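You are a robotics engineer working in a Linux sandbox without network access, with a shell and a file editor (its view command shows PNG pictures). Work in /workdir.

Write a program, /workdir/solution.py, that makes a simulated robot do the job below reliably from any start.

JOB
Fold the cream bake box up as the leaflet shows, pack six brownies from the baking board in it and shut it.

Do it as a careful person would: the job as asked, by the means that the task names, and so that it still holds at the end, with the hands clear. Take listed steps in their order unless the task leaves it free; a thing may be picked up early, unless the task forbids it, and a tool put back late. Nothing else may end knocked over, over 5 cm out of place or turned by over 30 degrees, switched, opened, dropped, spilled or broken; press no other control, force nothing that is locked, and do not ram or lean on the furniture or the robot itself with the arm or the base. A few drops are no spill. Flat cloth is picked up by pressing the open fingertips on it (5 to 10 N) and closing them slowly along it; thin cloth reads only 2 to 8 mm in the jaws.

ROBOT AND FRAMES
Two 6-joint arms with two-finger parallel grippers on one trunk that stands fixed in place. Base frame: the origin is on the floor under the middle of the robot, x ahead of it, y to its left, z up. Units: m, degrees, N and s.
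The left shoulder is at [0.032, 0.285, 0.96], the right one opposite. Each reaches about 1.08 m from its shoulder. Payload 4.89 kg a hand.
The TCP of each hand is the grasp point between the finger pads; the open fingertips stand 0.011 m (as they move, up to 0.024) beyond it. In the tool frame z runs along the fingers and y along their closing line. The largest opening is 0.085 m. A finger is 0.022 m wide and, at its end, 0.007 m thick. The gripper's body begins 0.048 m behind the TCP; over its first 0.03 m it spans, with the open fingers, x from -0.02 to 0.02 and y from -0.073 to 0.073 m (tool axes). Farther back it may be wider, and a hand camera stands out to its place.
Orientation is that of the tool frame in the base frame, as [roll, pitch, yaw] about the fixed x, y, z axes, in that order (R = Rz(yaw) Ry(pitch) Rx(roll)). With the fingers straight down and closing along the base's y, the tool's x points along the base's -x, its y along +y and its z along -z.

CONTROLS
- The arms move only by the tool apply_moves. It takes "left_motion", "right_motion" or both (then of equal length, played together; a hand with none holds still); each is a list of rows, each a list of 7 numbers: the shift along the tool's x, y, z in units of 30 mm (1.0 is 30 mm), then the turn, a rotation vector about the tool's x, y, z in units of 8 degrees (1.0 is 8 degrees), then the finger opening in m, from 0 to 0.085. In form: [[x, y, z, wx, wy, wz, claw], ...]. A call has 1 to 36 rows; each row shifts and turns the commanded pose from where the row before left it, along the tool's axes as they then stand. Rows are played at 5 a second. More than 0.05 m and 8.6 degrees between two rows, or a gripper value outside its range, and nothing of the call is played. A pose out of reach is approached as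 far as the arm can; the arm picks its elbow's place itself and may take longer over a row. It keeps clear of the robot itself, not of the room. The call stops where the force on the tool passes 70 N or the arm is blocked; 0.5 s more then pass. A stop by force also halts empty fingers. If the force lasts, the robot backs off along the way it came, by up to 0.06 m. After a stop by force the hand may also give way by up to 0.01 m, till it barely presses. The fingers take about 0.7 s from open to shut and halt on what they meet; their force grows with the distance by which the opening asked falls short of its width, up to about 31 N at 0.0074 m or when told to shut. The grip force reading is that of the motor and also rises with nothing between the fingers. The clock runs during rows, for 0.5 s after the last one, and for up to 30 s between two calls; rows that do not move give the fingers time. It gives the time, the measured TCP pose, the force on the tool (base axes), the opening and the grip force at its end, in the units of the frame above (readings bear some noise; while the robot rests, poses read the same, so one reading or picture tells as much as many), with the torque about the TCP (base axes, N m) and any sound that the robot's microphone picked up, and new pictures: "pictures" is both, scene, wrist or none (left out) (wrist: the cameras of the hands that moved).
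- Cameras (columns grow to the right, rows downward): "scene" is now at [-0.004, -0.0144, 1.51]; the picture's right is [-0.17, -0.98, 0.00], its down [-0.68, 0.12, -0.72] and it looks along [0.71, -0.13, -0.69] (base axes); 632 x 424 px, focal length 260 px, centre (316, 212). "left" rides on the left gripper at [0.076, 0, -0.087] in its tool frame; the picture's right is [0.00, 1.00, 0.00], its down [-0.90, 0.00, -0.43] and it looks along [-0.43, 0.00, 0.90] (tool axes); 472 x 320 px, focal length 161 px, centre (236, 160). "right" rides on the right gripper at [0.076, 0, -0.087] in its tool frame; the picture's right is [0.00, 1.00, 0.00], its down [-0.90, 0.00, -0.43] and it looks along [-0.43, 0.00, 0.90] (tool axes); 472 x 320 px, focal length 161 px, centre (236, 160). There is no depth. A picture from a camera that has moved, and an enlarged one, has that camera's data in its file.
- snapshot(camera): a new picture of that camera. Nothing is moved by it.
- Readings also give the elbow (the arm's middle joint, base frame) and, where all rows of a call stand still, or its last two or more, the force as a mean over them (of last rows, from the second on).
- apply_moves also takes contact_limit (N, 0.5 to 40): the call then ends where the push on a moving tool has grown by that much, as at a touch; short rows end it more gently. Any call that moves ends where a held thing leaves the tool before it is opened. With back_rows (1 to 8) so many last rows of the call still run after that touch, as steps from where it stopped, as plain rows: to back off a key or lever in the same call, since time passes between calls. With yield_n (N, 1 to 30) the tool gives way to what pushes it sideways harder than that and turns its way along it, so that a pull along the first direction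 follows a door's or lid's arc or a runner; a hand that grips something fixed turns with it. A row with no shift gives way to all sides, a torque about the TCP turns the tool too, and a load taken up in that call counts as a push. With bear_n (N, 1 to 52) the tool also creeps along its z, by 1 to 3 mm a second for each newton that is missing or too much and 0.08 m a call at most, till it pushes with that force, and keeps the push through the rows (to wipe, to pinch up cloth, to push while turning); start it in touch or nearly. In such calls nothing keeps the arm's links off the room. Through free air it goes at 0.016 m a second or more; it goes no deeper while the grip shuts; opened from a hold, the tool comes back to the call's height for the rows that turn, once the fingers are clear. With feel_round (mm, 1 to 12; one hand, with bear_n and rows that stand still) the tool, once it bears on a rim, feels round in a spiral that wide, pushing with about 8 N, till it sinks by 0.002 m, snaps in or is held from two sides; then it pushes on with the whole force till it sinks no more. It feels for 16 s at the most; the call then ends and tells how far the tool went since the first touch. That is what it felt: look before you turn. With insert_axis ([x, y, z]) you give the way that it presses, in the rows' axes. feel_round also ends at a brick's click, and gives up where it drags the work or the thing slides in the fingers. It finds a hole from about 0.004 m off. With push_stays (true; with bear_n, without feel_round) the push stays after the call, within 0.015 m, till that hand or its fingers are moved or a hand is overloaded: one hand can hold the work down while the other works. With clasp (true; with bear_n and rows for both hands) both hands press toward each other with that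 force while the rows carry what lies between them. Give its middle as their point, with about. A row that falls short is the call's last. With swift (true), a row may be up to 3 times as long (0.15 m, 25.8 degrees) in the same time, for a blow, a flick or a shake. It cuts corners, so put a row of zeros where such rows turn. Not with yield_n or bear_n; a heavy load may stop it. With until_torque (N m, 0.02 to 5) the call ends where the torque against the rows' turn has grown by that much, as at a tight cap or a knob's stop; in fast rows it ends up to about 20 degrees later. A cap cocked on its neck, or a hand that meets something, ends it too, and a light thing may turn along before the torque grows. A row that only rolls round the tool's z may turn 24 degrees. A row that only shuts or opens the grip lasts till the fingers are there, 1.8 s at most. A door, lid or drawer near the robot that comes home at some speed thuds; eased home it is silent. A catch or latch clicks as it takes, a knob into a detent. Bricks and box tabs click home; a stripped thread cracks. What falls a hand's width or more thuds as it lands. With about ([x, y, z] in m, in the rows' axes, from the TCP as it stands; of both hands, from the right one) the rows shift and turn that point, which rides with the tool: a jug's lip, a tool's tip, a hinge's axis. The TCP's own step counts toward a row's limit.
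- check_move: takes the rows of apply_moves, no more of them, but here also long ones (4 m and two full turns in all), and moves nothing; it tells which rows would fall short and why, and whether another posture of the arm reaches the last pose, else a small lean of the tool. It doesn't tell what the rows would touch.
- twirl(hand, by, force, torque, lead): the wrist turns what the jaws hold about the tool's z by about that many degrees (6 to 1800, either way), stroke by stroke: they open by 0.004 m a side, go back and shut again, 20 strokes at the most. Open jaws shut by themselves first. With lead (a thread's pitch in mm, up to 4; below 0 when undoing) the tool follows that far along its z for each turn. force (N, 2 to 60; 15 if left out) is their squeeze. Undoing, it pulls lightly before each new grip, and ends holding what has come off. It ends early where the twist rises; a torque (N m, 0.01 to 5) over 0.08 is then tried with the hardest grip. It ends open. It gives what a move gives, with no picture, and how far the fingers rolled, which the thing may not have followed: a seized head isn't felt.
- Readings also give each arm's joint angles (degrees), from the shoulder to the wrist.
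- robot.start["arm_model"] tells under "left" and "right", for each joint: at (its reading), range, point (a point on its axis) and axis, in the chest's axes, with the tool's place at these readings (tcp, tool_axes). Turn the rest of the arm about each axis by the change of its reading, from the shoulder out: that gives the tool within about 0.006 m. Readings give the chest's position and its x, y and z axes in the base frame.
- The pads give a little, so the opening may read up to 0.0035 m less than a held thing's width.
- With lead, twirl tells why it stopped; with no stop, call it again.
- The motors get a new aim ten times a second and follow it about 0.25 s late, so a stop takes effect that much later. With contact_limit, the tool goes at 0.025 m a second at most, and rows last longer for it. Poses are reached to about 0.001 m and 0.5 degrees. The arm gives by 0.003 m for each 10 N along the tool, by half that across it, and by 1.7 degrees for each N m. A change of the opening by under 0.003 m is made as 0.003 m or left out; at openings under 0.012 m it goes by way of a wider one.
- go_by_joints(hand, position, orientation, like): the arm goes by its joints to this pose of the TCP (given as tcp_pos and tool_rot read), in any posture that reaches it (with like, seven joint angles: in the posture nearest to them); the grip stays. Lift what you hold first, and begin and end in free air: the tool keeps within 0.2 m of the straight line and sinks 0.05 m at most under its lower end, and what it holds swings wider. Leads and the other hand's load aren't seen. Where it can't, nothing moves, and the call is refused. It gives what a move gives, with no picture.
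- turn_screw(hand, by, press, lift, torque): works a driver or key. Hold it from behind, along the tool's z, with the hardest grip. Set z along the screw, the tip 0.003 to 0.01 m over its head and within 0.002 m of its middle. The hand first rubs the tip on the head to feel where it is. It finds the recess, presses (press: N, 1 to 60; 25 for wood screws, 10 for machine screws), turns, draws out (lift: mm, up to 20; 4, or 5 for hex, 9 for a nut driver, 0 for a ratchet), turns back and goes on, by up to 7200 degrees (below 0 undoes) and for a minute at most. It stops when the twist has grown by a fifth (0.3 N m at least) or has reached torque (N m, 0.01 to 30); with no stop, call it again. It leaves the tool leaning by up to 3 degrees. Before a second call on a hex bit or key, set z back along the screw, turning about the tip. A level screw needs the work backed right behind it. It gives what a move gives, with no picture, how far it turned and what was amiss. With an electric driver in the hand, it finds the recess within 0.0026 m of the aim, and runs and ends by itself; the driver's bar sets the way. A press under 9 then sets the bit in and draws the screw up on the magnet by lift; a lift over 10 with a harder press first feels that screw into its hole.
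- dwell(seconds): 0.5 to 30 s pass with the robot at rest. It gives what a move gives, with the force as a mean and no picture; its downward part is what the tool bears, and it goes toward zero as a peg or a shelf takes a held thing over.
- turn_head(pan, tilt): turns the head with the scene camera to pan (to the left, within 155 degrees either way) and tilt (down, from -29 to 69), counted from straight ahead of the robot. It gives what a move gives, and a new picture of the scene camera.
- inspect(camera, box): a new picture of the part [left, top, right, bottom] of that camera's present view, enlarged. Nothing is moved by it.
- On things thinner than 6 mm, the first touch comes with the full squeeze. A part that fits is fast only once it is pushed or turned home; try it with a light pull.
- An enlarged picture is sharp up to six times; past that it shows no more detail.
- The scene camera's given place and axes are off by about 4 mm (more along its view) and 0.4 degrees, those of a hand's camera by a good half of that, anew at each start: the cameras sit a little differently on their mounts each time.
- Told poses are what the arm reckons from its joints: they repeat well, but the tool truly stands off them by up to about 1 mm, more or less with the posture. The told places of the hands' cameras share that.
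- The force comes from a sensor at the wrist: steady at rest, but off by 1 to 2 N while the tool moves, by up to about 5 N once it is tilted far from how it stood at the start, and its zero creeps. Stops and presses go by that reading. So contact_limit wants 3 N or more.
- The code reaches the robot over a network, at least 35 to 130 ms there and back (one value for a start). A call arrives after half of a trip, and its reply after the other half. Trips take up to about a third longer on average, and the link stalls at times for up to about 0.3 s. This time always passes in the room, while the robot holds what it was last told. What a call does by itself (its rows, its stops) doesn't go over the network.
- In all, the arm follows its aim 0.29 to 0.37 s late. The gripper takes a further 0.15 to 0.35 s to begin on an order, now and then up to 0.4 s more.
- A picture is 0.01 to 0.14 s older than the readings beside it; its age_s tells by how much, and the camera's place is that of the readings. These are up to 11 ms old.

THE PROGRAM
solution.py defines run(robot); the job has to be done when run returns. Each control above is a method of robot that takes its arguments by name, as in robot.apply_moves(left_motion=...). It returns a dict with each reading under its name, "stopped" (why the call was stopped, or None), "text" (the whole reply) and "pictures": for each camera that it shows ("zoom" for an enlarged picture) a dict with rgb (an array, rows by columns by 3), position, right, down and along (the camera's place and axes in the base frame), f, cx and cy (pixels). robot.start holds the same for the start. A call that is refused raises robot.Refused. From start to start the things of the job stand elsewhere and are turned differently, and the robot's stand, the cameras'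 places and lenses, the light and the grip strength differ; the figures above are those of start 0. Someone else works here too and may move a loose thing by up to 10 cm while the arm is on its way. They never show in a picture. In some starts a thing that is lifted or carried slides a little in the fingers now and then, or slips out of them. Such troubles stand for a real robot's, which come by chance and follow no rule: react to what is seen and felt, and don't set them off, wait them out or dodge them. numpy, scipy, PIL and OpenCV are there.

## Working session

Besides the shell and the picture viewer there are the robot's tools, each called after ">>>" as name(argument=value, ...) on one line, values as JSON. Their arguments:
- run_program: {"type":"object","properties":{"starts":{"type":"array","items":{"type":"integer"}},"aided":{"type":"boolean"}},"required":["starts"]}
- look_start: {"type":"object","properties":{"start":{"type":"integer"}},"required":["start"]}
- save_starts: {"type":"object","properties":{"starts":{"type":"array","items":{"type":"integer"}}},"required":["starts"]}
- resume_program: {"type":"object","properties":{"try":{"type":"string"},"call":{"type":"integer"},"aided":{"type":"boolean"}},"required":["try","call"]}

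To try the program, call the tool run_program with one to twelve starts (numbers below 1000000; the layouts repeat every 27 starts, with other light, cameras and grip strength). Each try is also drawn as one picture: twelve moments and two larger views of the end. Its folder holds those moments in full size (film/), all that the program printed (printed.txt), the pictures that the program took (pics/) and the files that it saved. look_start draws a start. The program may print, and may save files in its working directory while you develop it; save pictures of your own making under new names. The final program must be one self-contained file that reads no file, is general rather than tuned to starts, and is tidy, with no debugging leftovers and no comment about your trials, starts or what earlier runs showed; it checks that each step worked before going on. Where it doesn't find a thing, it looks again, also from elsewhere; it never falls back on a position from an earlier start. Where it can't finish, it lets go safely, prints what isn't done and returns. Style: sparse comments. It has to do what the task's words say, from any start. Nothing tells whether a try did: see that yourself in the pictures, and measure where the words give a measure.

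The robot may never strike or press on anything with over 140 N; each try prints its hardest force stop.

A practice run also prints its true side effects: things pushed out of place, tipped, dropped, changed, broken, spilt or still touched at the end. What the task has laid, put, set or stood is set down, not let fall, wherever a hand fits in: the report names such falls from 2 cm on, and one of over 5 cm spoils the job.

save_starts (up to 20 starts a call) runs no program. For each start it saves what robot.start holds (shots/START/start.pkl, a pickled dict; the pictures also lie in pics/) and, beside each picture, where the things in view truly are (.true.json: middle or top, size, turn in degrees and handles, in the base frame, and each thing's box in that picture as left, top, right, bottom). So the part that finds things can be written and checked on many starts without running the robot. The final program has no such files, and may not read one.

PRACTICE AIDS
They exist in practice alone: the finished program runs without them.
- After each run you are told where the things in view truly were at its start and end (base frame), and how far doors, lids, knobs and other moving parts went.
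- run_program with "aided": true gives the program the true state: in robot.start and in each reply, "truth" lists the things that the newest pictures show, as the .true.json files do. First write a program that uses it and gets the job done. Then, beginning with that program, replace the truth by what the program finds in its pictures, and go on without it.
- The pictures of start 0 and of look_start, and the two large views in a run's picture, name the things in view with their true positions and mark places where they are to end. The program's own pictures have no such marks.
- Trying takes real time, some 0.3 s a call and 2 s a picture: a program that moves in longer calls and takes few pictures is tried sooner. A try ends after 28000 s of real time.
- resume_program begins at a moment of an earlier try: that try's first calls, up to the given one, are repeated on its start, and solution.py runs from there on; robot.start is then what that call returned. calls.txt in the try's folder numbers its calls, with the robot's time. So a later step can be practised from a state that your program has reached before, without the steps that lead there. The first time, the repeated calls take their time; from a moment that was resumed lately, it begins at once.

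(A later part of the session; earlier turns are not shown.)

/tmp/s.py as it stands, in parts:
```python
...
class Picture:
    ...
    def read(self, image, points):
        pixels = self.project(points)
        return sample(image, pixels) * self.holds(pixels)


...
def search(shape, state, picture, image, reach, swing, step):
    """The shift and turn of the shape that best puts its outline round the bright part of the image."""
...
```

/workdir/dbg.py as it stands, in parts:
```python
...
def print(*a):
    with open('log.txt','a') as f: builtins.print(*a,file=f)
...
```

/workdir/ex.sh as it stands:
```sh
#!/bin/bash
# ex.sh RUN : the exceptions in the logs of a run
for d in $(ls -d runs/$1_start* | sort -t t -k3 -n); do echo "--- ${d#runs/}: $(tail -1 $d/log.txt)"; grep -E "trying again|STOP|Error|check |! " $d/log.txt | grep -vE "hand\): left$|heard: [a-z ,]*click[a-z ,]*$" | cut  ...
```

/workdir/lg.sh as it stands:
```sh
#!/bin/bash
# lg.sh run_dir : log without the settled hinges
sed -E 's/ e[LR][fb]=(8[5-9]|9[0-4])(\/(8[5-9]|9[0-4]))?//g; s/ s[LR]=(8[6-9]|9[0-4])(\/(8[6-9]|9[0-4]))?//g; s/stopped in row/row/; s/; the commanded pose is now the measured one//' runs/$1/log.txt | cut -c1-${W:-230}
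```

>>> run_program(starts=[64,55,58,71,76,78,68,54,56,59], aided=true)

```text
start 64: the program ran to its end; ended at 978 s after 480 calls; force stops 0; side effects: brownie was let fall 5 cm into its place; picture: runs/053_start64/film.png
truly, at the start (base frame, m): cream bake box middle [0.778, 0.179, 0.741], turned -2.0 degrees; brownie middle [0.963, -0.199, 0.761], turned -10.0 degrees; cream bake box inside top [0.778, 0.181, 0.743], turned -2.0 degrees; brownie middle [0.898, -0.107, 0.761], turned -8.0 degrees; brownie middle [0.974, -0.117, 0.761], turned -4.0 degrees; brownie middle [0.952, -0.281, 0.761], turned -12.0 degrees; brownie middle [0.877, -0.271, 0.761], turned -8.0 degrees; brownie middle [0.887, -0.189, 0.761], turned -7.0 degrees; cream bake box left side middle [0.666, 0.183, 0.741], turned to -0.0 degrees (shut 90.0, open 0.0); cream bake box left front ear middle [0.662, 0.066, 0.741], turned to -0.0 degrees (shut 90.0, open 0.0); cream bake box left back ear middle [0.671, 0.3, 0.741], turned to 0.0 degrees (shut 90.0, open 0.0); cream bake box front wall middle [0.774, 0.062, 0.741], turned to -0.0 degrees (shut 90.0, open 0.0); cream bake box wall top middle [0.773, 0.033, 0.741], turned to -0.0 degrees (shut 90.0, open 0.0); cream bake box inner wall middle [0.772, 0.005, 0.741], turned to 0.0 degrees (shut 90.0, open 0.0); cream bake box back wall middle [0.783, 0.296, 0.741], turned to -0.0 degrees (shut 90.0, open 0.0); cream bake box left lid wing middle [0.685, 0.415, 0.741], turned to 0.0 degrees (shut 90.0, open 0.0)
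truly, at the end (base frame, m): cream bake box middle [0.796, 0.062, 0.741], turned 90.0 degrees
truly, parts that move: cream bake box left side turns from 90 (shut) to 0 (open) degrees: -0 at the start, -0 to 152.4 on the way, 89.9 at the end; cream bake box left front ear turns from 90 (shut) to 0 (open) degrees: -0 at the start, -49.5 to 90 on the way, 89.6 at the end; cream bake box left back ear turns from 90 (shut) to 0 (open) degrees: 0 at the start, -49.5 to 90 on the way, 90 at the end; cream bake box front wall turns from 90 (shut) to 0 (open) degrees: -0 at the start, -0.2 to 90.5 on the way, 89.5 at the end; cream bake box wall top turns from 90 (shut) to 0 (open) degrees: -0 at the start, -0 to 93.2 on the way, 92.4 at the end; cream bake box inner wall turns from 90 (shut) to 0 (open) degrees: 0 at the start, 0 to 109.3 on the way, 86.8 at the end; cream bake box back wall turns from 90 (shut) to 0 (open) degrees: -0 at the start, -0.4 to 90.5 on the way, 90.5 at the end; cream bake box left lid wing turns from 90 (shut) to 0 (open) degrees: 0 at the start, 0 to 91.7 on the way, 88 at the end

start 55: the program ran to its end; ended at 1163 s after 570 calls; force stops 0; side effects: bake brownie3 broken; brownie was let fall 4 cm into its place; brownie was let fall 4 cm into its place; picture: runs/053_start55/film.png
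truly, at the start (base frame, m): cream bake box middle [0.807, 0.224, 0.741], turned -10.0 degrees; brownie middle [0.87, -0.2, 0.761], turned -120.0 degrees; cream bake box inside top [0.807, 0.225, 0.743], turned -10.0 degrees; brownie middle [0.796, -0.161, 0.761], turned -123.0 degrees; brownie middle [0.832, -0.094, 0.761], turned -118.0 degrees; brownie middle [0.905, -0.133, 0.761], turned -118.0 degrees; brownie middle [0.943, -0.239, 0.761], turned -115.0 degrees; brownie middle [0.979, -0.172, 0.761], turned -118.0 degrees; cream bake box left front ear middle [0.675, 0.129, 0.741], turned to -0.0 degrees (shut 90.0, open 0.0); cream bake box left side middle [0.696, 0.244, 0.741], turned to 0.0 degrees (shut 90.0, open 0.0); cream bake box front wall middle [0.785, 0.108, 0.741], turned to -0.0 degrees (shut 90.0, open 0.0); cream bake box wall top middle [0.78, 0.08, 0.741], turned to -0.0 degrees (shut 90.0, open 0.0); cream bake box inner wall middle [0.775, 0.052, 0.741], turned to 0.0 degrees (shut 90.0, open 0.0); cream bake box left back ear middle [0.718, 0.359, 0.741], turned to 0.0 degrees (shut 90.0, open 0.0); cream bake box back wall middle [0.828, 0.339, 0.741], turned to -0.0 degrees (shut 90.0, open 0.0); cream bake box right front ear middle [0.896, 0.088, 0.741], turned to -0.0 degrees (shut 90.0, open 0.0)
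truly, at the end (base frame, m): cream bake box middle [0.813, 0.065, 0.741], turned 95.0 degrees
truly, parts that move: cream bake box left front ear turns from 90 (shut) to 0 (open) degrees: -0 at the start, -48.7 to 91.8 on the way, 89.6 at the end; cream bake box left side turns from 90 (shut) to 0 (open) degrees: 0 at the start, 0 to 152.2 on the way, 89 at the end; cream bake box front wall turns from 90 (shut) to 0 (open) degrees: -0 at the start, -0.1 to 90.6 on the way, 89.4 at the end; cream bake box wall top turns from 90 (shut) to 0 (open) degrees: -0 at the start, -0 to 88 on the way, 87.7 at the end; cream bake box inner wall turns from 90 (shut) to 0 (open) degrees: 0 at the start, 0 to 103.7 on the way, 91.5 at the end; cream bake box left back ear turns from 90 (shut) to 0 (open) degrees: 0 at the start, -48.7 to 92 on the way, 89.5 at the end; cream bake box back wall turns from 90 (shut) to 0 (open) degrees: -0 at the start, -0.2 to 90.4 on the way, 90.4 at the end; cream bake box right front ear turns from 90 (shut) to 0 (open) degrees: -0 at the start, -43.9 to 91.8 on the way, 89.6 at the end

start 58: the program ran to its end; ended at 929 s after 470 calls; force stops 0; side effects: bake brownie0 was dropped, not set down; brownie was let fall 6 cm into its place; picture: runs/053_start58/film.png
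truly, at the start (base frame, m): cream bake box middle [0.842, 0.088, 0.741], turned 6.0 degrees; brownie middle [0.815, -0.22, 0.761], turned 26.0 degrees; cream bake box inside top [0.842, 0.089, 0.743], turned 6.0 degrees; brownie middle [0.92, -0.261, 0.761], turned 24.0 degrees; brownie middle [0.851, -0.295, 0.761], turned 26.0 degrees; brownie middle [0.883, -0.187, 0.761], turned 29.0 degrees; brownie middle [0.888, -0.369, 0.761], turned 26.0 degrees; brownie middle [0.956, -0.336, 0.761], turned 21.0 degrees; cream bake box left side middle [0.731, 0.075, 0.741], turned to 0.0 degrees (shut 90.0, open 0.0); cream bake box left back ear middle [0.718, 0.191, 0.741], turned to 0.0 degrees (shut 90.0, open 0.0); baking board middle [0.885, -0.278, 0.745], turned 26.0 degrees; cream bake box left front ear middle [0.744, -0.042, 0.741], turned to -0.0 degrees (shut 90.0, open 0.0); cream bake box left lid wing middle [0.715, 0.307, 0.741], turned to 0.0 degrees (shut 90.0, open 0.0); cream bake box back wall middle [0.829, 0.204, 0.741], turned to -0.0 degrees (shut 90.0, open 0.0)
truly, at the end (base frame, m): cream bake box middle [0.794, 0.04, 0.741], turned 90.0 degrees
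truly, parts that move: cream bake box left side turns from 90 (shut) to 0 (open) degrees: 0 at the start, 0 to 150.9 on the way, 89.8 at the end; cream bake box left back ear turns from 90 (shut) to 0 (open) degrees: 0 at the start, -43.9 to 90 on the way, 90 at the end; cream bake box left front ear turns from 90 (shut) to 0 (open) degrees: -0 at the start, -43.9 to 90 on the way, 89.6 at the end; cream bake box left lid wing turns from 90 (shut) to 0 (open) degrees: 0 at the start, 0 to 90.8 on the way, 87.9 at the end; cream bake box back wall turns from 90 (shut) to 0 (open) degrees: -0 at the start, -0.1 to 90.4 on the way, 90.4 at the end; cream bake box lid flap turns from 90 (shut) to 0 (open) degrees: 0 at the start, 0 to 149.4 on the way, 89.8 at the end; cream bake box lid turns from 90 (shut) to 0 (open) degrees: 0 at the start, -0.7 to 91 on the way, 91 at the end; cream bake box right lid wing turns from 90 (shut) to 0 (open) degrees: 0 at the start, 0 to 91.6 on the way, 87.9 at the end

start 71: the program ran to its end; ended at 948 s after 486 calls; force stops 0; side effects: bake brownie5 was dropped, not set down; brownie was let fall 5 cm into its place; picture: runs/053_start71/film.png
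truly, at the start (base frame, m): cream bake box middle [0.821, 0.234, 0.741], turned 14.0 degrees; brownie middle [0.858, -0.097, 0.761], turned 113.0 degrees; cream bake box inside top [0.821, 0.236, 0.743], turned 14.0 degrees; brownie middle [0.965, -0.131, 0.761], turned 115.0 degrees; brownie middle [0.89, -0.166, 0.761], turned 115.0 degrees; brownie middle [0.814, -0.2, 0.761], turned 115.0 degrees; brownie middle [0.933, -0.062, 0.761], turned 110.0 degrees; brownie middle [0.782, -0.131, 0.761], turned 118.0 degrees; cream bake box left side middle [0.712, 0.208, 0.741], turned to 0.0 degrees (shut 90.0, open 0.0); cream bake box left back ear middle [0.685, 0.321, 0.741], turned to 0.0 degrees (shut 90.0, open 0.0); cream bake box left front ear middle [0.74, 0.094, 0.741], turned to -0.0 degrees (shut 90.0, open 0.0); cream bake box back wall middle [0.793, 0.348, 0.741], turned to -0.0 degrees (shut 90.0, open 0.0); cream bake box left lid wing middle [0.667, 0.436, 0.741], turned to 0.0 degrees (shut 90.0, open 0.0); cream bake box front wall middle [0.849, 0.12, 0.741], turned to -0.0 degrees (shut 90.0, open 0.0); cream bake box wall top middle [0.856, 0.092, 0.741], turned to -0.0 degrees (shut 90.0, open 0.0); cream bake box inner wall middle [0.863, 0.065, 0.741], turned to 0.0 degrees (shut 90.0, open 0.0)
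truly, at the end (base frame, m): cream bake box middle [0.795, 0.078, 0.741], turned 90.0 degrees
truly, parts that move: cream bake box left side turns from 90 (shut) to 0 (open) degrees: 0 at the start, 0 to 152.6 on the way, 89.6 at the end; cream bake box left back ear turns from 90 (shut) to 0 (open) degrees: 0 at the start, -50.2 to 90.1 on the way, 90.1 at the end; cream bake box left front ear turns from 90 (shut) to 0 (open) degrees: -0 at the start, -50.2 to 90 on the way, 89.6 at the end; cream bake box back wall turns from 90 (shut) to 0 (open) degrees: -0 at the start, -0.4 to 38.2 on the way, 38.2 at the end; cream bake box left lid wing turns from 90 (shut) to 0 (open) degrees: 0 at the start, 0 to 90.9 on the way, 87.9 at the end; cream bake box front wall turns from 90 (shut) to 0 (open) degrees: -0 at the start, -0.2 to 90.5 on the way, 89.4 at the end; cream bake box wall top turns from 90 (shut) to 0 (open) degrees: -0 at the start, -0 to 91.6 on the way, 87.3 at the end; cream bake box inner wall turns from 90 (shut) to 0 (open) degrees: 0 at the start, 0 to 111.3 on the way, 91.9 at the end

start 76: the program ran to its end; ended at 943 s after 488 calls; force stops 0; side effects: bake brownie1 was dropped, not set down; brownie was let fall 5 cm into its place; picture: runs/053_start76/film.png
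truly, at the start (base frame, m): cream bake box middle [0.864, 0.19, 0.741], turned 8.0 degrees; brownie middle [0.753, -0.312, 0.761], turned 162.0 degrees; cream bake box inside top [0.863, 0.192, 0.743], turned 8.0 degrees; brownie middle [0.882, -0.184, 0.761], turned 159.0 degrees; brownie middle [0.782, -0.234, 0.761], turned 157.0 degrees; brownie middle [0.853, -0.261, 0.761], turned 159.0 degrees; brownie middle [0.824, -0.339, 0.761], turned 159.0 degrees; brownie middle [0.811, -0.157, 0.761], turned 155.0 degrees; cream bake box left back ear middle [0.737, 0.291, 0.741], turned to 0.0 degrees (shut 90.0, open 0.0); cream bake box left side middle [0.752, 0.175, 0.741], turned to 0.0 degrees (shut 90.0, open 0.0); cream bake box back wall middle [0.848, 0.306, 0.741], turned to -0.0 degrees (shut 90.0, open 0.0); cream bake box left lid wing middle [0.732, 0.407, 0.741], turned to 0.0 degrees (shut 90.0, open 0.0); cream bake box left front ear middle [0.768, 0.059, 0.741], turned to -0.0 degrees (shut 90.0, open 0.0); baking board middle [0.818, -0.248, 0.745], turned 159.0 degrees; cream bake box lid middle [0.833, 0.417, 0.741], turned to 0.0 degrees (shut 90.0, open 0.0); cream bake box front wall middle [0.879, 0.074, 0.741], turned to -0.0 degrees (shut 90.0, open 0.0)
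truly, at the end (base frame, m): cream bake box middle [0.794, 0.04, 0.741], turned 90.0 degrees
truly, parts that move: cream bake box left back ear turns from 90 (shut) to 0 (open) degrees: 0 at the start, -49.6 to 90 on the way, 90 at the end; cream bake box left side turns from 90 (shut) to 0 (open) degrees: 0 at the start, 0 to 152.4 on the way, 89.9 at the end; cream bake box back wall turns from 90 (shut) to 0 (open) degrees: -0 at the start, -0 to 90.5 on the way, 90.5 at the end; cream bake box left lid wing turns from 90 (shut) to 0 (open) degrees: 0 at the start, 0 to 94.4 on the way, 88 at the end; cream bake box left front ear turns from 90 (shut) to 0 (open) degrees: -0 at the start, -49.6 to 90 on the way, 89.6 at the end; cream bake box lid turns from 90 (shut) to 0 (open) degrees: 0 at the start, -0.7 to 91.7 on the way, 91.7 at the end; cream bake box front wall turns from 90 (shut) to 0 (open) degrees: -0 at the start, -0.2 to 90.5 on the way, 89.5 at the end; cream bake box lid flap turns from 90 (shut) to 0 (open) degrees: 0 at the start, 0 to 146.2 on the way, 88.8 at the end

start 78: the program ran to its end; ended at 937 s after 485 calls; force stops 0; side effects: brownie was let fall 5 cm into its place; picture: runs/053_start78/film.png
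truly, at the start (base frame, m): cream bake box middle [0.845, 0.084, 0.741], turned -10.0 degrees; brownie middle [0.834, -0.331, 0.761], turned -24.0 degrees; cream bake box inside top [0.845, 0.086, 0.743], turned -10.0 degrees; brownie middle [0.869, -0.255, 0.761], turned -25.0 degrees; brownie middle [0.904, -0.362, 0.761], turned -27.0 degrees; brownie middle [0.8, -0.406, 0.761], turned -25.0 degrees; brownie middle [0.869, -0.438, 0.761], turned -29.0 degrees; brownie middle [0.938, -0.287, 0.761], turned -21.0 degrees; cream bake box left side middle [0.734, 0.103, 0.741], turned to 0.0 degrees (shut 90.0, open 0.0); cream bake box left front ear middle [0.715, -0.013, 0.741], turned to -0.0 degrees (shut 90.0, open 0.0); cream bake box left back ear middle [0.754, 0.218, 0.741], turned to 0.0 degrees (shut 90.0, open 0.0); cream bake box front wall middle [0.825, -0.032, 0.741], turned to -0.0 degrees (shut 90.0, open 0.0); cream bake box wall top middle [0.821, -0.06, 0.741], turned to -0.0 degrees (shut 90.0, open 0.0)
truly, at the end (base frame, m): cream bake box middle [0.793, 0.043, 0.741], turned 91.0 degrees
truly, parts that move: cream bake box left side turns from 90 (shut) to 0 (open) degrees: 0 at the start, 0 to 149.9 on the way, 89.9 at the end; cream bake box left front ear turns from 90 (shut) to 0 (open) degrees: -0 at the start, -39.9 to 91.4 on the way, 89.6 at the end; cream bake box left back ear turns from 90 (shut) to 0 (open) degrees: 0 at the start, -39.9 to 90.7 on the way, 90 at the end; cream bake box front wall turns from 90 (shut) to 0 (open) degrees: -0 at the start, -0.1 to 90.5 on the way, 89.5 at the end; cream bake box wall top turns from 90 (shut) to 0 (open) degrees: -0 at the start, -0 to 97.6 on the way, 94.1 at the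 end; cream bake box lid turns from 90 (shut) to 0 (open) degrees: 0 at the start, -1.1 to 91.7 on the way, 91.7 at the end; cream bake box right lid wing turns from 90 (shut) to 0 (open) degrees: 0 at the start, 0 to 92 on the way, 87.9 at the end; cream bake box back wall turns from 90 (shut) to 0 (open) degrees: -0 at the start, -0.2 to 90.1 on the way, 90.1 at the end

start 68: the program ran to its end; ended at 993 s after 512 calls; force stops 0; side effects: bake brownie4 was dropped, not set down; brownie was let fall 5 cm into its place; picture: runs/053_start68/film.png
truly, at the start (base frame, m): cream bake box middle [0.835, 0.19, 0.741], turned -34.0 degrees; brownie middle [0.553, 0.002, 0.761], turned 171.0 degrees; cream bake box inside top [0.836, 0.191, 0.743], turned -34.0 degrees; brownie middle [0.617, -0.169, 0.761], turned 176.0 degrees; brownie middle [0.623, -0.086, 0.761], turned 176.0 degrees; brownie middle [0.547, -0.081, 0.761], turned 174.0 degrees; brownie middle [0.629, -0.003, 0.761], turned 176.0 degrees; brownie middle [0.541, -0.163, 0.761], turned 179.0 degrees; cream bake box left side middle [0.742, 0.252, 0.741], turned to 0.0 degrees (shut 90.0, open 0.0); cream bake box left back ear middle [0.806, 0.349, 0.741], turned to 0.0 degrees (shut 90.0, open 0.0); cream bake box left front ear middle [0.677, 0.154, 0.741], turned to -0.0 degrees (shut 90.0, open 0.0); cream bake box left lid wing middle [0.879, 0.44, 0.741], turned to 0.0 degrees (shut 90.0, open 0.0); cream bake box back wall middle [0.9, 0.288, 0.741], turned to -0.0 degrees (shut 90.0, open 0.0); baking board middle [0.585, -0.083, 0.745], turned 176.0 degrees; cream bake box front wall middle [0.77, 0.092, 0.741], turned to -0.0 degrees (shut 90.0, open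 0.0); cream bake box wall top middle [0.754, 0.068, 0.741], turned to -0.0 degrees (shut 90.0, open 0.0)
truly, at the end (base frame, m): cream bake box middle [0.673, 0.191, 0.741], turned 46.0 degrees; brownie middle [0.731, 0.182, 0.754], turned 137.0 degrees; cream bake box inside top [0.672, 0.192, 0.743], turned 46.0 degrees; brownie middle [0.684, 0.134, 0.754], turned 136.0 degrees; brownie middle [0.693, 0.215, 0.754], turned 136.0 degrees; brownie middle [0.636, 0.172, 0.764], turned -43.0 degrees; brownie middle [0.66, 0.249, 0.754], turned 136.0 degrees; brownie middle [0.608, 0.206, 0.754], turned 136.0 degrees; cream bake box right back ear middle [0.65, 0.294, 0.767], turned to 90.0 degrees (shut 90.0, open 0.0); cream bake box back wall middle [0.607, 0.254, 0.767], turned to 90.5 degrees (shut 90.0, open 0.0)
truly, parts that move: cream bake box left side turns from 90 (shut) to 0 (open) degrees: 0 at the start, 0 to 152.1 on the way, 90.2 at the end; cream bake box left back ear turns from 90 (shut) to 0 (open) degrees: 0 at the start, -48.3 to 89.3 on the way, 89.3 at the end; cream bake box left front ear turns from 90 (shut) to 0 (open) degrees: -0 at the start, -48.3 to 90 on the way, 89.6 at the end; cream bake box left lid wing turns from 90 (shut) to 0 (open) degrees: 0 at the start, 0 to 94.5 on the way, 87.9 at the end; cream bake box back wall turns from 90 (shut) to 0 (open) degrees: -0 at the start, -0.1 to 90.5 on the way, 90.5 at the end; cream bake box front wall turns from 90 (shut) to 0 (open) degrees: -0 at the start, -0.2 to 90.5 on the way, 89.4 at the end; cream bake box wall top turns from 90 (shut) to 0 (open) degrees: -0 at the start, -0 to 89.8 on the way, 89.7 at the end; cream bake box lid turns from 90 (shut) to 0 (open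) degrees: 0 at the start, -0.8 to 91.7 on the way, 91.7 at the end

start 54: the program ran to its end; ended at 893 s after 455 calls; force stops 0; side effects: bake brownie3 was dropped, not set down; brownie was let fall 5 cm into its place; picture: runs/053_start54/film.png
truly, at the start (base frame, m): cream bake box middle [0.768, 0.037, 0.741], turned 31.0 degrees; brownie middle [0.967, -0.33, 0.761], turned -132.0 degrees; cream bake box inside top [0.767, 0.038, 0.743], turned 31.0 degrees; brownie middle [0.855, -0.33, 0.761], turned -134.0 degrees; brownie middle [0.845, -0.218, 0.761], turned -132.0 degrees; brownie middle [0.794, -0.274, 0.761], turned -137.0 degrees; brownie middle [0.906, -0.274, 0.761], turned -132.0 degrees; brownie middle [0.916, -0.386, 0.761], turned -129.0 degrees; cream bake box left lid wing middle [0.562, 0.184, 0.741], turned to 0.0 degrees (shut 90.0, open 0.0); cream bake box left back ear middle [0.612, 0.08, 0.741], turned to 0.0 degrees (shut 90.0, open 0.0); cream bake box lid middle [0.651, 0.234, 0.741], turned to -0.0 degrees (shut 90.0, open 0.0); cream bake box back wall middle [0.708, 0.138, 0.741], turned to -0.0 degrees (shut 90.0, open 0.0); cream bake box lid flap middle [0.596, 0.326, 0.741], turned to 0.0 degrees (shut 90.0, open 0.0); cream bake box left side middle [0.672, -0.021, 0.741], turned to 0.0 degrees (shut 90.0, open 0.0); cream bake box right lid wing middle [0.737, 0.289, 0.741], turned to 0.0 degrees (shut 90.0, open 0.0); cream bake box right back ear middle [0.805, 0.194, 0.741], turned to 0.0 degrees (shut 90.0, open 0.0)
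truly, at the end (base frame, m): cream bake box middle [0.746, 0.042, 0.741], turned 90.0 degrees
truly, parts that move: cream bake box left lid wing turns from 90 (shut) to 0 (open) degrees: 0 at the start, 0 to 93.2 on the way, 87.9 at the end; cream bake box left back ear turns from 90 (shut) to 0 (open) degrees: 0 at the start, -38.9 to 89.9 on the way, 89.9 at the end; cream bake box lid turns from 90 (shut) to 0 (open) degrees: -0 at the start, -0.9 to 91.7 on the way, 91.7 at the end; cream bake box back wall turns from 90 (shut) to 0 (open) degrees: -0 at the start, -0.2 to 90.4 on the way, 90.4 at the end; cream bake box lid flap turns from 90 (shut) to 0 (open) degrees: 0 at the start, 0 to 145.3 on the way, 88.6 at the end; cream bake box left side turns from 90 (shut) to 0 (open) degrees: 0 at the start, 0 to 149.6 on the way, 89.8 at the end; cream bake box right lid wing turns from 90 (shut) to 0 (open) degrees: 0 at the start, 0 to 92.5 on the way, 87.9 at the end; cream bake box right back ear turns from 90 (shut) to 0 (open) degrees: 0 at the start, -55.4 to 89.3 on the way, 89.3 at the end

start 56: the program ran to its end; ended at 920 s after 475 calls; force stops 0; side effects: bake brownie1 was dropped, not set down; brownie was let fall 6 cm into its place; picture: runs/053_start56/film.png
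truly, at the start (base frame, m): cream bake box middle [0.767, 0.048, 0.741], turned -14.0 degrees; brownie middle [0.909, -0.24, 0.761], turned 155.0 degrees; cream bake box inside top [0.768, 0.05, 0.743], turned -14.0 degrees; brownie middle [0.874, -0.315, 0.761], turned 155.0 degrees; brownie middle [0.77, -0.359, 0.761], turned 158.0 degrees; brownie middle [0.839, -0.39, 0.761], turned 155.0 degrees; brownie middle [0.805, -0.283, 0.761], turned 153.0 degrees; brownie middle [0.839, -0.208, 0.761], turned 151.0 degrees; cream bake box left side middle [0.659, 0.075, 0.741], turned to 0.0 degrees (shut 90.0, open 0.0); cream bake box left front ear middle [0.63, -0.039, 0.741], turned to -0.0 degrees (shut 90.0, open 0.0); cream bake box left back ear middle [0.687, 0.189, 0.741], turned to 0.0 degrees (shut 90.0, open 0.0); baking board middle [0.839, -0.299, 0.745], turned 155.0 degrees; cream bake box front wall middle [0.739, -0.065, 0.741], turned to -0.0 degrees (shut 90.0, open 0.0); cream bake box back wall middle [0.796, 0.162, 0.741], turned to -0.0 degrees (shut 90.0, open 0.0); cream bake box wall top middle [0.732, -0.093, 0.741], turned to -0.0 degrees (shut 90.0, open 0.0); cream bake box left lid wing middle [0.725, 0.299, 0.741], turned to 0.0 degrees (shut 90.0, open 0.0)
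truly, at the end (base frame, m): 
truly, parts that move: cream bake box left side turns from 90 (shut) to 0 (open) degrees: 0 at the start, 0 to 149.7 on the way, 89.8 at the end; cream bake box left front ear turns from 90 (shut) to 0 (open) degrees: -0 at the start, -39.2 to 90 on the way, 89.6 at the end; cream bake box left back ear turns from 90 (shut) to 0 (open) degrees: 0 at the start, -39.2 to 90 on the way, 90 at the end; cream bake box front wall turns from 90 (shut) to 0 (open) degrees: -0 at the start, -0.2 to 90.5 on the way, 89.5 at the end; cream bake box back wall turns from 90 (shut) to 0 (open) degrees: -0 at the start, -0.7 to 90.5 on the way, 90.5 at the end; cream bake box wall top turns from 90 (shut) to 0 (open) degrees: -0 at the start, -0 to 92.4 on the way, 92.4 at the end; cream bake box left lid wing turns from 90 (shut) to 0 (open) degrees: 0 at the start, 0 to 92.1 on the way, 87.9 at the end; cream bake box lid turns from 90 (shut) to 0 (open) degrees: 0 at the start, -0.7 to 91.7 on the way, 91.7 at the end

start 59: the program ran to its end; ended at 890 s after 468 calls; force stops 0; side effects: brownie was let fall 4 cm into its place; picture: runs/053_start59/film.png
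truly, at the start (base frame, m): cream bake box middle [0.763, 0.232, 0.741], turned -10.0 degrees; brownie middle [0.891, -0.125, 0.761], turned -9.0 degrees; cream bake box inside top [0.764, 0.233, 0.743], turned -10.0 degrees; brownie middle [0.952, -0.219, 0.761], turned -11.0 degrees; brownie middle [0.966, -0.137, 0.761], turned -6.0 degrees; brownie middle [0.864, -0.288, 0.761], turned -10.0 degrees; brownie middle [0.939, -0.301, 0.761], turned -14.0 degrees; brownie middle [0.877, -0.207, 0.761], turned -9.0 degrees; cream bake box left side middle [0.653, 0.251, 0.741], turned to 0.0 degrees (shut 90.0, open 0.0); cream bake box left front ear middle [0.632, 0.136, 0.741], turned to -0.0 degrees (shut 90.0, open 0.0); cream bake box left back ear middle [0.674, 0.366, 0.741], turned to 0.0 degrees (shut 90.0, open 0.0); cream bake box front wall middle [0.743, 0.116, 0.741], turned to -0.0 degrees (shut 90.0, open 0.0); cream bake box wall top middle [0.738, 0.088, 0.741], turned to -0.0 degrees (shut 90.0, open 0.0); cream bake box back wall middle [0.784, 0.347, 0.741], turned to -0.0 degrees (shut 90.0, open 0.0); cream bake box inner wall middle [0.733, 0.06, 0.741], turned to 0.0 degrees (shut 90.0, open 0.0); cream bake box left lid wing middle [0.704, 0.479, 0.741], turned to 0.0 degrees (shut 90.0, open 0.0)
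truly, at the end (base frame, m): cream bake box middle [0.745, 0.039, 0.741], turned 90.0 degrees
truly, parts that move: cream bake box left side turns from 90 (shut) to 0 (open) degrees: 0 at the start, 0 to 148.6 on the way, 89.9 at the end; cream bake box left front ear turns from 90 (shut) to 0 (open) degrees: -0 at the start, -34.5 to 169.5 on the way, 89.6 at the end; cream bake box left back ear turns from 90 (shut) to 0 (open) degrees: 0 at the start, -34.4 to 89.9 on the way, 89.9 at the end; cream bake box front wall turns from 90 (shut) to 0 (open) degrees: -0 at the start, -0.2 to 90.5 on the way, 89.4 at the end; cream bake box wall top turns from 90 (shut) to 0 (open) degrees: -0 at the start, -0 to 91.5 on the way, 90.2 at the end; cream bake box back wall turns from 90 (shut) to 0 (open) degrees: -0 at the start, -0.2 to 90.4 on the way, 90.4 at the end; cream bake box inner wall turns from 90 (shut) to 0 (open) degrees: 0 at the start, 0 to 110.8 on the way, 89 at the end; cream bake box left lid wing turns from 90 (shut) to 0 (open) degrees: 0 at the start, 0 to 92.5 on the way, 88 at the end
```

```bash
cd /workdir; N=7 W=130 bash ex.sh 053; grep -h "  table" runs/053*/log.txt | cut -c1-40
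```

```text
--- 053_start54: == end #455 t=892 real=1512
   #379 ! stopped in row 7 (right hand): the force on the tool changed by as much as was asked; the commanded pose now lies on the
   #398 ! stopped in row 7 (right hand): the force on the tool changed by as much as was asked; the commanded pose now lies on the
--- 053_start55: == end #570 t=1163 real=1906
   #304 ! stopped in row 7 (right hand): the force on the tool changed by as much as was asked; the commanded pose now lies on the
   #350 ! stopped in row 7 (right hand): the force on the tool changed by as much as was asked; the commanded pose now lies on the
packing: stopped in row 7 (right hand): the force on the tool changed by as much as was asked; the commanded pose now lies on the 
   #478 ! stopped in row 5 (right hand): the force on the tool changed by as much as was asked; the commanded pose now lies on the
shutting the lid: stopped in row 5 (right hand): the force on the tool changed by as much as was asked; the commanded pose now lie
   #498 ! stopped in row 4 (right hand): the force on the tool changed by as much as was asked; the commanded pose now lies on the
shutting the lid: stopped in row 4 (right hand): the force on the tool changed by as much as was asked; the commanded pose now lie
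--- 053_start56: == end #475 t=920 real=1510
   #348 ! stopped in row 7 (right hand): the force on the tool changed by as much as was asked; the commanded pose now lies on the
   #367 ! stopped in row 7 (right hand): the force on the tool changed by as much as was asked; the commanded pose now lies on the
   #406 ! stopped in row 7 (right hand): the force on the tool changed by as much as was asked; the commanded pose now lies on the
--- 053_start58: == end #470 t=928 real=1550
   #350 ! stopped in row 7 (right hand): the force on the tool changed by as much as was asked; the commanded pose now lies on the
--- 053_start59: == end #468 t=890 real=1530
   #310 ! stopped in row 5 (right hand): the force on the tool changed by as much as was asked; the commanded pose now lies on the
packing: stopped in row 5 (right hand): the force on the tool changed by as much as was asked; the commanded pose now lies on the 
--- 053_start64: == end #480 t=978 real=1600
   #360 ! stopped in row 7 (right hand): the force on the tool changed by as much as was asked; the commanded pose now lies on the
--- 053_start68: == end #512 t=993 real=1649
   #319 ! stopped in row 7 (left hand): the force on the tool changed by as much as was asked; the commanded pose now lies on the 
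packing: the brownie is not where it was; trying again
   #391 ! stopped in row 5 (right hand): the force on the tool changed by as much as was asked; the commanded pose now lies on the
packing: stopped in row 5 (right hand): the force on the tool changed by as much as was asked; the commanded pose now lies on the 
--- 053_start71: == end #486 t=948 real=1612
   #309 ! stopped in row 7 (right hand): the force on the tool changed by as much as was asked; the commanded pose now lies on the
   #407 ! stopped in row 5 (right hand): the force on the tool changed by as much as was asked; the commanded pose now lies on the
packing: stopped in row 5 (right hand): the force on the tool changed by as much as was asked; the commanded pose now lies on the 
--- 053_start76: == end #488 t=943 real=1597
packing: there is no way to take a brownie into the box; trying again
   #344 ! stopped in row 5 (right hand): the force on the tool changed by as much as was asked; the commanded pose now lies on the
packing: stopped in row 5 (right hand): the force on the tool changed by as much as was asked; the commanded pose now lies on the 
--- 053_start78: == end #485 t=936 real=1522
   #350 ! stopped in row 5 (right hand): the force on the tool changed by as much as was asked; the commanded pose now lies on the
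packing: stopped in row 5 (right hand): the force on the tool changed by as much as was asked; the commanded pose now lies on the 
  table [614.5  40.  740. ] 0.2 [766.5  
  table [665.   39.8 740. ] -0.2 [806.5 
  table [615.5  40.  740. ] 0.2 [766.5  
  table [666.1  40.2 740. ] 0.2 [842.   
  table [618.3  40.  740. ] -0.0 [764.4 
  table [667.3  40.4 740. ] 0.3 [778.5 1
  table [472.9 165.8 740. ] -44.7 [834.9
  table [665.4  39.8 740. ] -0.2 [821.  
  table [666.2  39.8 740. ] -0.2 [863.7 
  table [667.   40.6 740. ] 0.5 [844.6  
```

```bash
cd /workdir; sed -i 's/s\/stopped in row\/row\/;/s\/stopped in row\/row\/; s\/the force on the tool changed.*tool got\/touch\/;/' lg.sh; sed -i 's/| cut -c1-${W:-150}/| sed "s,the force on the tool changed.*tool got,touch," | cut -c1-${W:-150}/' ex.sh; W=170 bash lg.sh 053_start71 | sed -n '/== 7/,$p' | grep -v " here e" ; echo; W=170 bash lg.sh 053_start59 | sed -n '/== 2/,/== 4/p'
```

```text
== 7 pack #253 t=526 real=905
   #254 ! row 2 (left hand): left
  #268 t=557 look  sup=0.94 back=22 lid=-1 flap=94 wL=42 wR=41
FAULT board
FAULT board
  #279 t=573 out=6 in  true 
  #284 hover_over d=(1.0,0.1,-0) sup=0.89 err=(1.1,2.0,z0,-1)
  #292 straighten d=(-0.0,0.7,0) sup=0.94 err=(2.2,0.9,z0,-0)
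  #298 t=605 out=5 in (28,-43)-90 true (28,-41)
  #303 hover_over d=(1.7,1.3,3) sup=0.91 err=(76.2,36.9,z0,-3)
   #309 ! row 7 (right hand): touch
  #311 straighten d=(0.2,-0.0,0) sup=0.90 err=(1.2,1.1,z0,-0)
FAULT forget
  #323 t=651 out=5 in (28,-43)-90 true (-29,-42)
  #328 t=655 out=4 in (28,-43)-90 (-28,-43)90 true (-29,-42)
  #333 hover_over d=(6.0,16.7,7) sup=0.33 err=(35.8,-51.3,z0,4)
  #338 hover_over d=(22.1,14.5,-4) sup=0.96 err=(57.9,-36.8,z0,-0)
  #343 hover_over d=(0.9,0.2,0) sup=0.98 err=(58.8,-36.5,z0,0)
  #351 straighten d=(-1.1,-0.0,-0) sup=0.62 err=(1.6,0.8,z0,1)
  #357 t=694 out=3 in (28,-43)-90 (-28,-43)90 (32,10)0 true (32,13)
  #362 hover_over d=(1.1,-1.8,4) sup=0.96 err=(-0.4,-0.8,z0,-0)
  #370 straighten d=(0.2,0.5,0) sup=0.64 err=(1.7,1.4,z0,1)
  #376 t=723 out=2 in (28,-43)-90 (-28,-43)90 (32,10)0 (-32,11)0 true (34,13) (-33,13)
  #381 hover_over d=(1.7,-2.3,4) sup=1.00 err=(0.1,-1.8,z0,-0)
  #389 straighten d=(3.2,-0.4,-0) sup=0.45 err=(6.0,-0.3,z0,-0)
  #395 t=754 out=1 in (28,-43)-90 (-28,-43)90 (32,10)0 (-32,11)0 (33,60)0 true (34,13) (-33,13) (32,63)
  #400 hover_over d=(2.3,-2.5,2) sup=0.93 err=(0.1,-1.5,z0,-1)
FAULT drop
   #407 ! row 5 (right hand): touch
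packing: row 5 (right hand): touch; trying again
  #415 t=790 look  sup=0.95 back=21 lid=-1 flap=94 wL=42 wR=41
  #431 t=815 out=1 in (28,-43)-90 (-28,-43)90 (32,10)0 (-32,11)0 (33,60)0 true (33,14) (-34,14) (33,63) (-43,62)z764
  #436 t=818 out=0 in (28,-43)-90 (-28,-43)90 (32,10)0 (-32,11)0 (33,60)0 (-47,69)32 true (33,14) (-34,14) (33,63) (-43,62)z764
== 8 shut #436 t=818 real=1328
   #445 force {'l': [-4, -2, 21]}
  #452 t=856 look e=(0.9,0.4,-0.2) sup=0.93 back=38/38 lid=-0 flap=94 wL=42 wR=42
   #453 ! row 2 (left hand): left
  #464 t=893 look  sup=0.98 back=91 lid=60 flap=94 wL=91 wR=95
  #484 t=945 look e=(-0.1,-0.3,-0.3) sup=0.79 back=88 lid=88/92 flap=90/89 wL=91/88 wR=95/88
  #486 t=948 look130  sup=0.98 back=91 lid=85 flap=95 wL=91 wR=95
== end #486 t=948 real=1612

== 2 fold_ears #91 t=148 real=247
   #92 ! row 2 (left hand): left
  #99 t=161 here e=(-0.7,0.8,0.1) sup=0.87 d=1.1
   #101 force {'r': [-5, -3, 24]}
  #102 t=166 here e=(-0.9,1.0,-0.1) sup=0.89 d=0.6
  #107 t=181 look e=(-0.3,0.9,0.0) sup=0.90 sL=83/86 eLf=-18 eRf=-28/-29 eRb=-28/-29
   #111 ! row 22 (right hand): left
  #114 t=195 look e=(-0.8,1.0,0.0) sup=0.90 sL=83/87 eRf=-28/-29 eRb=-28/-29
   #115 ! row 2 (right hand): left
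  #122 t=207 here e=(-0.4,1.0,-0.1) sup=0.88 d=2.3
   #124 force {'l': [-5, 1, 34]}
  #125 t=213 here e=(-0.8,1.2,0.1) sup=0.89 d=1.9
  #130 t=228 look e=(-0.5,0.9,-0.2) sup=0.89 sL=83/87 eRf=-29
  #136 t=243 look e=(-0.5,1.0,-0.2) sup=0.90 sL=83/87
== 3 fold_front #136 t=243 real=400
  #142 t=257 look e=(-1.2,1.7,-0.1) sup=0.93 front=37/38
  #149 t=280 look e=(-0.2,1.5,-0.1) sup=0.86 front=35/38 top=57
   #153 force {'r': [-15, 0, 6]}
   #156 ! row 2 (left hand): left
  #163 t=324 look e=(0.2,1.0,0.2) sup=0.91 front=89/90 top=79/76 inner=83/103
== 4 seat_front #163 t=324 real=549
```

```bash
cd /workdir; W=170 bash lg.sh 053_start55 | sed -n '/== 7/,$p' | grep -v " here e" | tail -52; echo; W=170 bash lg.sh 053_start68 | sed -n '/== 7/,$p' | grep -v " here e" | tail -32
```

```text
FAULT board
  #319 t=656 out=4 in (32,-48)0 (-32,-47)0 true (-32,-38)
  #324 hover_over d=(1.6,-0.3,1) sup=0.93 err=(-0.1,-0.2,z0,-0)
   #328 ! row 1 (right hand): left
  #333 straighten d=(0.9,-0.6,-0) sup=0.97 err=(1.0,-0.6,z0,-0)
  #339 t=689 out=3 in (32,-48)0 (-32,-47)0 (32,3)0 true (33,3)
  #344 hover_over d=(0.4,1.0,-2) sup=1.00 err=(-0.3,-0.2,z0,-0)
   #350 ! row 7 (right hand): touch
packing: row 7 (right hand): touch; trying again
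  #358 t=726 look  sup=0.48 back=22 lid=-2 flap=92 wL=43 wR=42
  #360 t=727 look130  sup=0.95 back=22 lid=-2 flap=91 wL=42 wR=41
  #371 t=743 out=3 in (32,-48)0 (-32,-47)0 (32,3)0 true (34,4) (-57,14)z764
  #376 t=746 out=2 in (32,-48)0 (-32,-47)0 (32,3)0 (-67,7)3 true (34,4) (-57,14)z764
  #381 hover_over d=(0.1,0.8,-3) sup=0.91 err=(-0.3,-0.3,z0,-1)
  #389 straighten d=(4.3,-1.5,-0) sup=0.54 err=(3.9,-1.9,z0,0)
FAULT forget
  #401 t=791 out=2 in (32,-48)0 (-32,-47)0 (32,3)0 (-67,7)3 true (34,4) (-57,14)z764 (33,52)
  #406 hover_over d=(5.3,0.9,-0) sup=0.87 err=(4.5,-1.0,z0,-1)
  #414 straighten d=(4.2,-2.5,0) sup=0.40 err=(9.8,-2.8,z0,0)
  #420 t=820 out=1 in (32,-48)0 (-32,-47)0 (32,3)0 (-67,7)3 (33,53)0 true (34,4) (-57,14)z764 (33,58)
  #425 hover_over d=(0.2,0.5,-3) sup=0.98 err=(0.0,-0.5,z0,-1)
   #428 ! row 2 (right hand): left
  #434 straighten d=(0.1,-1.5,-0) sup=0.42 err=(0.4,-2.0,z0,0)
  #440 t=851 out=0 in (32,-48)0 (-32,-47)0 (32,3)0 (-67,7)3 (33,53)0 (-32,59)0 true (34,4) (-57,14)z764 (35,58) (-32,59)
== 8 shut #440 t=851 real=1317
   #449 force {'l': [0, 1, 20]}
  #456 t=890 look e=(-1.7,0.8,-0.1) sup=0.93 back=38 lid=-0 flap=91 wL=43 wR=42
   #457 ! row 2 (left hand): left
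  #468 t=928 look  sup=0.94 back=89 lid=55 flap=91 wL=95 wR=95
   #472 force {'r': [-5, 0, 11]}
   #478 ! row 5 (right hand): touch
   #478 force {'r': [-4, -1, 6]}
shutting the lid: row 5 (right hand): touch; trying again
  #488 t=980 look e=(-1.0,2.9,-0.1) sup=0.94 back=92 lid=67/71 flap=90/87 wL=95/87 wR=95/87
   #498 ! row 4 (right hand): touch
   #498 force {'r': [-3, -1, 7]}
shutting the lid: row 4 (right hand): touch; trying again
  #508 t=1026 look e=(-1.0,3.0,0.1) sup=0.92 back=92 lid=67/72 flap=90/87 wL=95/87 wR=95/87
   #518 ! row 4 (right hand): touch
   #518 force {'r': [-4, -1, 7]}
shutting the lid: row 4 (right hand): touch; trying again
  #528 t=1070 look e=(-0.8,2.8,-0.0) sup=0.90 back=92 lid=67/72 flap=90/88 wL=95/87 wR=95/87
   #538 ! row 4 (right hand): touch
   #538 force {'r': [-4, -1, 7]}
shutting the lid: row 4 (right hand): touch; trying again
  #548 t=1115 look e=(-1.0,2.6,-0.3) sup=0.92 back=92 lid=68/72 flap=90/88 wL=95/87 wR=95/87
   #558 ! row 4 (right hand): touch
   #558 force {'r': [-2, -1, 6]}
shutting the lid: row 4 (right hand): touch; trying again
  #568 t=1159 look e=(-1.2,2.4,-0.5) sup=0.92 back=89 lid=70/72 flap=90/87 wL=95/87 wR=95/87
STOP shut Trouble('shutting the lid did not work')
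== end #570 t=1163 real=1906

  #332 hover_over d=(-0.3,0.7,0) sup=1.00 err=(77.6,-5.2,z0,3)
  #340 straighten d=(0.8,0.4,0) sup=0.88 err=(1.3,-1.2,z0,-0)
  #346 t=688 out=4 in (32,-47)0 (-33,-47)0 true (35,-47) (-32,-46)
  #351 hover_over None err=(-42.3,25.4,z0,2)
packing: the brownie is not where it was; trying again
  #355 t=703 look e=(-0.7,-0.7,0.4) sup=0.90 back=22/23 lid=-0/-1 flap=89/88 wL=40/40 wR=42/40
  #360 t=706 out=4 in (32,-47)0 (-33,-47)0 true (35,-47) (-32,-46)
  #365 hover_over d=(-1.8,1.8,0) sup=0.96 err=(-0.0,0.2,z0,0)
  #373 straighten d=(-0.3,-1.1,-0) sup=0.82 err=(-0.3,-1.2,z0,-0)
  #379 t=734 out=3 in (32,-47)0 (-33,-47)0 (33,2)0 true (33,3) (-32,-46)
  #384 hover_over d=(-1.0,0.6,0) sup=1.00 err=(1.4,0.3,z0,-0)
FAULT drop
   #391 ! row 5 (right hand): touch
packing: row 5 (right hand): touch; trying again
  #399 t=773 look e=(-0.8,-0.8,0.4) sup=0.90 back=22/23 lid=-0/-1 flap=89/88 wL=40/40 wR=42/40
  #410 t=789 out=3 in (32,-47)0 (-33,-47)0 (33,2)0 true (33,3) (-32,-46) (-38,15)z764
FAULT forget
  #421 t=804 out=3 in (32,-47)0 (-33,-47)0 (33,2)0 true (33,3) (-32,-46) (-38,15)z764
  #426 t=807 out=2 in (32,-47)0 (-33,-47)0 (33,2)0 (-39,6)-1 true (33,3) (-32,-46) (-38,15)z764
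  #431 hover_over d=(-2.3,1.2,-0) sup=0.98 err=(-0.1,0.5,z0,0)
  #439 straighten d=(0.8,-3.8,-0) sup=0.57 err=(-0.1,-2.1,z0,-0)
  #445 t=835 out=1 in (32,-47)0 (-33,-47)0 (33,2)0 (-39,6)-1 (33,52)0 true (32,51) (-32,-46) (-38,15)z764
  #450 hover_over d=(-1.3,1.0,0) sup=0.96 err=(1.5,-0.0,z0,-0)
  #458 straighten None err=(1.9,-1.1,z0,-0)
  #464 t=866 out=0 in (32,-47)0 (-33,-47)0 (33,2)0 (-39,6)-1 (33,52)0 (-33,57)0 true (34,50) (-32,-46) (-33,59)
== 8 shut #464 t=866 real=1390
   #473 force {'r': [1, -1, 17]}
  #481 t=903 look e=(-0.6,-0.2,0.1) sup=0.91 back=38/38 lid=0 flap=90 wL=40 wR=41
  #492 t=941 look e=(-1.1,-1.1,-0.1) sup=0.96 back=90/90 lid=60/60 flap=90 wL=87 wR=95/87
   #499 force {'r': [4, -2, 4]}
  #512 t=993 look e=(-1.5,-1.4,-0.4) sup=0.93 back=90/90 lid=91/92 flap=90/89 wL=87 wR=96/88
== end #512 t=993 real=1649
```

```bash
cd /workdir; python3 - <<'E'
import glob,re
for f in sorted(glob.glob('runs/04[58]_*/log.txt')+glob.glob('runs/05[23]_*/log.txt')):
    L=open(f).read().split('\n'); drop=False; out=[]
    for i,l in enumerate(L):
        if 'FAULT drop' in l: drop=True
        if 'straighten' in l:
            m=re.search(r'd=\(([-\d.]+),([-\d.]+),.*sup=([\d.]+) err=\(([-\d.]+),([-\d.]+)',l)
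            if not drop:
                if not m: out.append(l.strip()[:60])
                else:
                    d0,d1,s,e0,e1=map(float,m.groups())
                    if max(abs(d0-e0),abs(d1-e1))>3.5 or max(abs(d0),abs(d1))>4: out.append(f'seen({d0},{d1}) true({d0-e0:.0f},{d1-e1:.0f}) s{s}')
            drop=False
        if ' shows ' in l and 'scene' not in l: out.append('EMPTY' if float(l.split('v=')[1])<.5 else 'weak')
        if 'packing:' in l: out.append(('F:' if drop else '')+l[9:35]); drop=False
    if out: print(f[5:-8],out[:6])
E
```

```text
045_start28 ['seen(1.4,-4.3) true(-0,-4) s0.59', 'seen(4.3,-2.5) true(0,-2) s0.62', 'seen(2.5,-4.7) true(1,-4) s0.45']
045_start32 ['the brownie is not in the ', 'the brownie is not in the ']
045_start35 ['seen(6.5,-1.4) true(-0,-2) s0.44']
045_start41 ['the brownie is not in the ', 'seen(2.1,-5.6) true(-2,0) s0.46', 'the brownie is not where i', 'the brownie is not where i', 'no brownie that can be pac', 'the brownie is not where i']
045_start42 ['seen(5.1,2.0) true(3,2) s0.88', 'the place is out of reach;', 'the place is out of reach;', 'stopped in row 7 (right ha', 'the brownie is not in the ', 'the brownie is not in the ']
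045_start44 ['seen(4.4,2.7) true(-2,1) s0.38']
045_start47 ['the brownie is not in the ', 'the brownie is not in the ', '#430 straighten None err=(-1.4,1.2,z0,0)']
045_start49 ['seen(6.5,-0.4) true(1,0) s0.47', 'seen(5.7,0.4) true(3,-1) s0.58']
045_start52 ['seen(-1.5,1.7) true(-4,-0) s0.59', 'there is no way to take a ', 'seen(-1.8,1.6) true(-4,-0) s0.69', 'seen(-0.9,1.7) true(-4,-1) s0.89', 'seen(1.4,2.5) true(-4,0) s0.49']
048_start26 ['seen(-2.1,3.2) true(-4,2) s0.93', 'seen(-2.4,3.5) true(-5,2) s0.64', 'seen(-1.0,2.2) true(-4,0) s0.47', 'seen(3.7,3.1) true(-4,1) s0.39']
048_start27 ['seen(4.2,0.9) true(3,-2) s0.79', 'EMPTY', 'EMPTY', 'EMPTY', 'seen(5.1,1.5) true(2,-1) s0.57']
048_start31 ['seen(-3.9,2.9) true(-5,2) s0.85', 'seen(4.3,2.6) true(-2,0) s0.4']
048_start33 ['EMPTY']
048_start34 ['seen(5.0,-2.4) true(-3,-0) s0.36', 'seen(4.1,1.3) true(-4,-0) s0.4']
048_start36 ['seen(6.7,2.3) true(-1,1) s0.43']
048_start39 ['seen(5.2,1.3) true(-1,0) s0.5']
048_start40 ['seen(3.7,0.2) true(-4,-2) s0.46', 'seen(3.9,1.3) true(-5,-3) s0.41']
048_start41 ['EMPTY', 'seen(5.6,-6.0) true(5,-6) s0.85']
048_start42 ['#383 straighten None err=(-0.5,0.6,z0,0)']
052_start43 ['seen(5.8,-0.5) true(-0,-0) s0.61', 'seen(6.3,0.0) true(2,0) s0.51', 'no brownie that can be pac', 'no brownie that can be pac', 'no brownie that can be pac', 'no brownie that can be pac']
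052_start45 ['EMPTY', 'seen(1.0,3.5) true(-5,3) s0.38', '#479 straighten None err=(3.3,-1.2,z0,0)']
052_start46 ['EMPTY', 'there is no way to take a ', 'there is no way to take a ', 'there is no way to take a ', 'there is no way to take a ', 'there is no way to take a ']
052_start48 ['seen(-1.2,2.6) true(-4,0) s0.64', 'seen(6.8,1.5) true(-0,-0) s0.46']
052_start50 ['weak', 'seen(4.5,-0.7) true(2,-1) s0.65', 'seen(4.3,0.9) true(2,0) s0.79', 'EMPTY', 'seen(5.4,0.4) true(2,1) s0.67', 'seen(5.3,0.3) true(2,-0) s0.68']
053_start54 ['seen(5.5,2.8) true(-0,0) s0.5']
053_start55 ['seen(-5.4,1.9) true(-6,3) s0.92', 'stopped in row 7 (right ha', 'seen(4.3,-1.5) true(0,0) s0.54', 'seen(4.2,-2.5) true(-6,0) s0.4']
053_start56 ['EMPTY', 'seen(7.1,2.0) true(1,0) s0.5']
053_start58 ['seen(8.3,-1.1) true(2,-1) s0.45']
053_start59 ['F:stopped in row 5 (right ha', 'seen(-1.7,-0.1) true(-4,-0) s0.56', 'seen(4.2,0.3) true(-2,-2) s0.49']
053_start64 ['seen(-1.4,3.3) true(-5,2) s0.85', 'seen(-1.7,1.3) true(-4,0) s0.56', 'EMPTY', 'seen(1.4,1.3) true(-4,0) s0.5', 'seen(3.0,-0.5) true(-4,0) s0.4']
053_start68 ['the brownie is not where i', 'F:stopped in row 5 (right ha', '#458 straighten None err=(1.9,-1.1,z0,-0)']
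053_start71 ['F:stopped in row 5 (right ha']
053_start76 ['there is no way to take a ', 'seen(-2.2,2.7) true(-4,1) s0.82', 'seen(-2.2,2.9) true(-4,1) s0.9', 'F:stopped in row 5 (right ha', 'seen(4.1,0.0) true(-3,0) s0.41']
053_start78 ['F:stopped in row 5 (right ha', 'seen(-2.0,-0.0) true(-5,-1) s0.57', 'seen(5.1,0.3) true(-3,0) s0.46']
```

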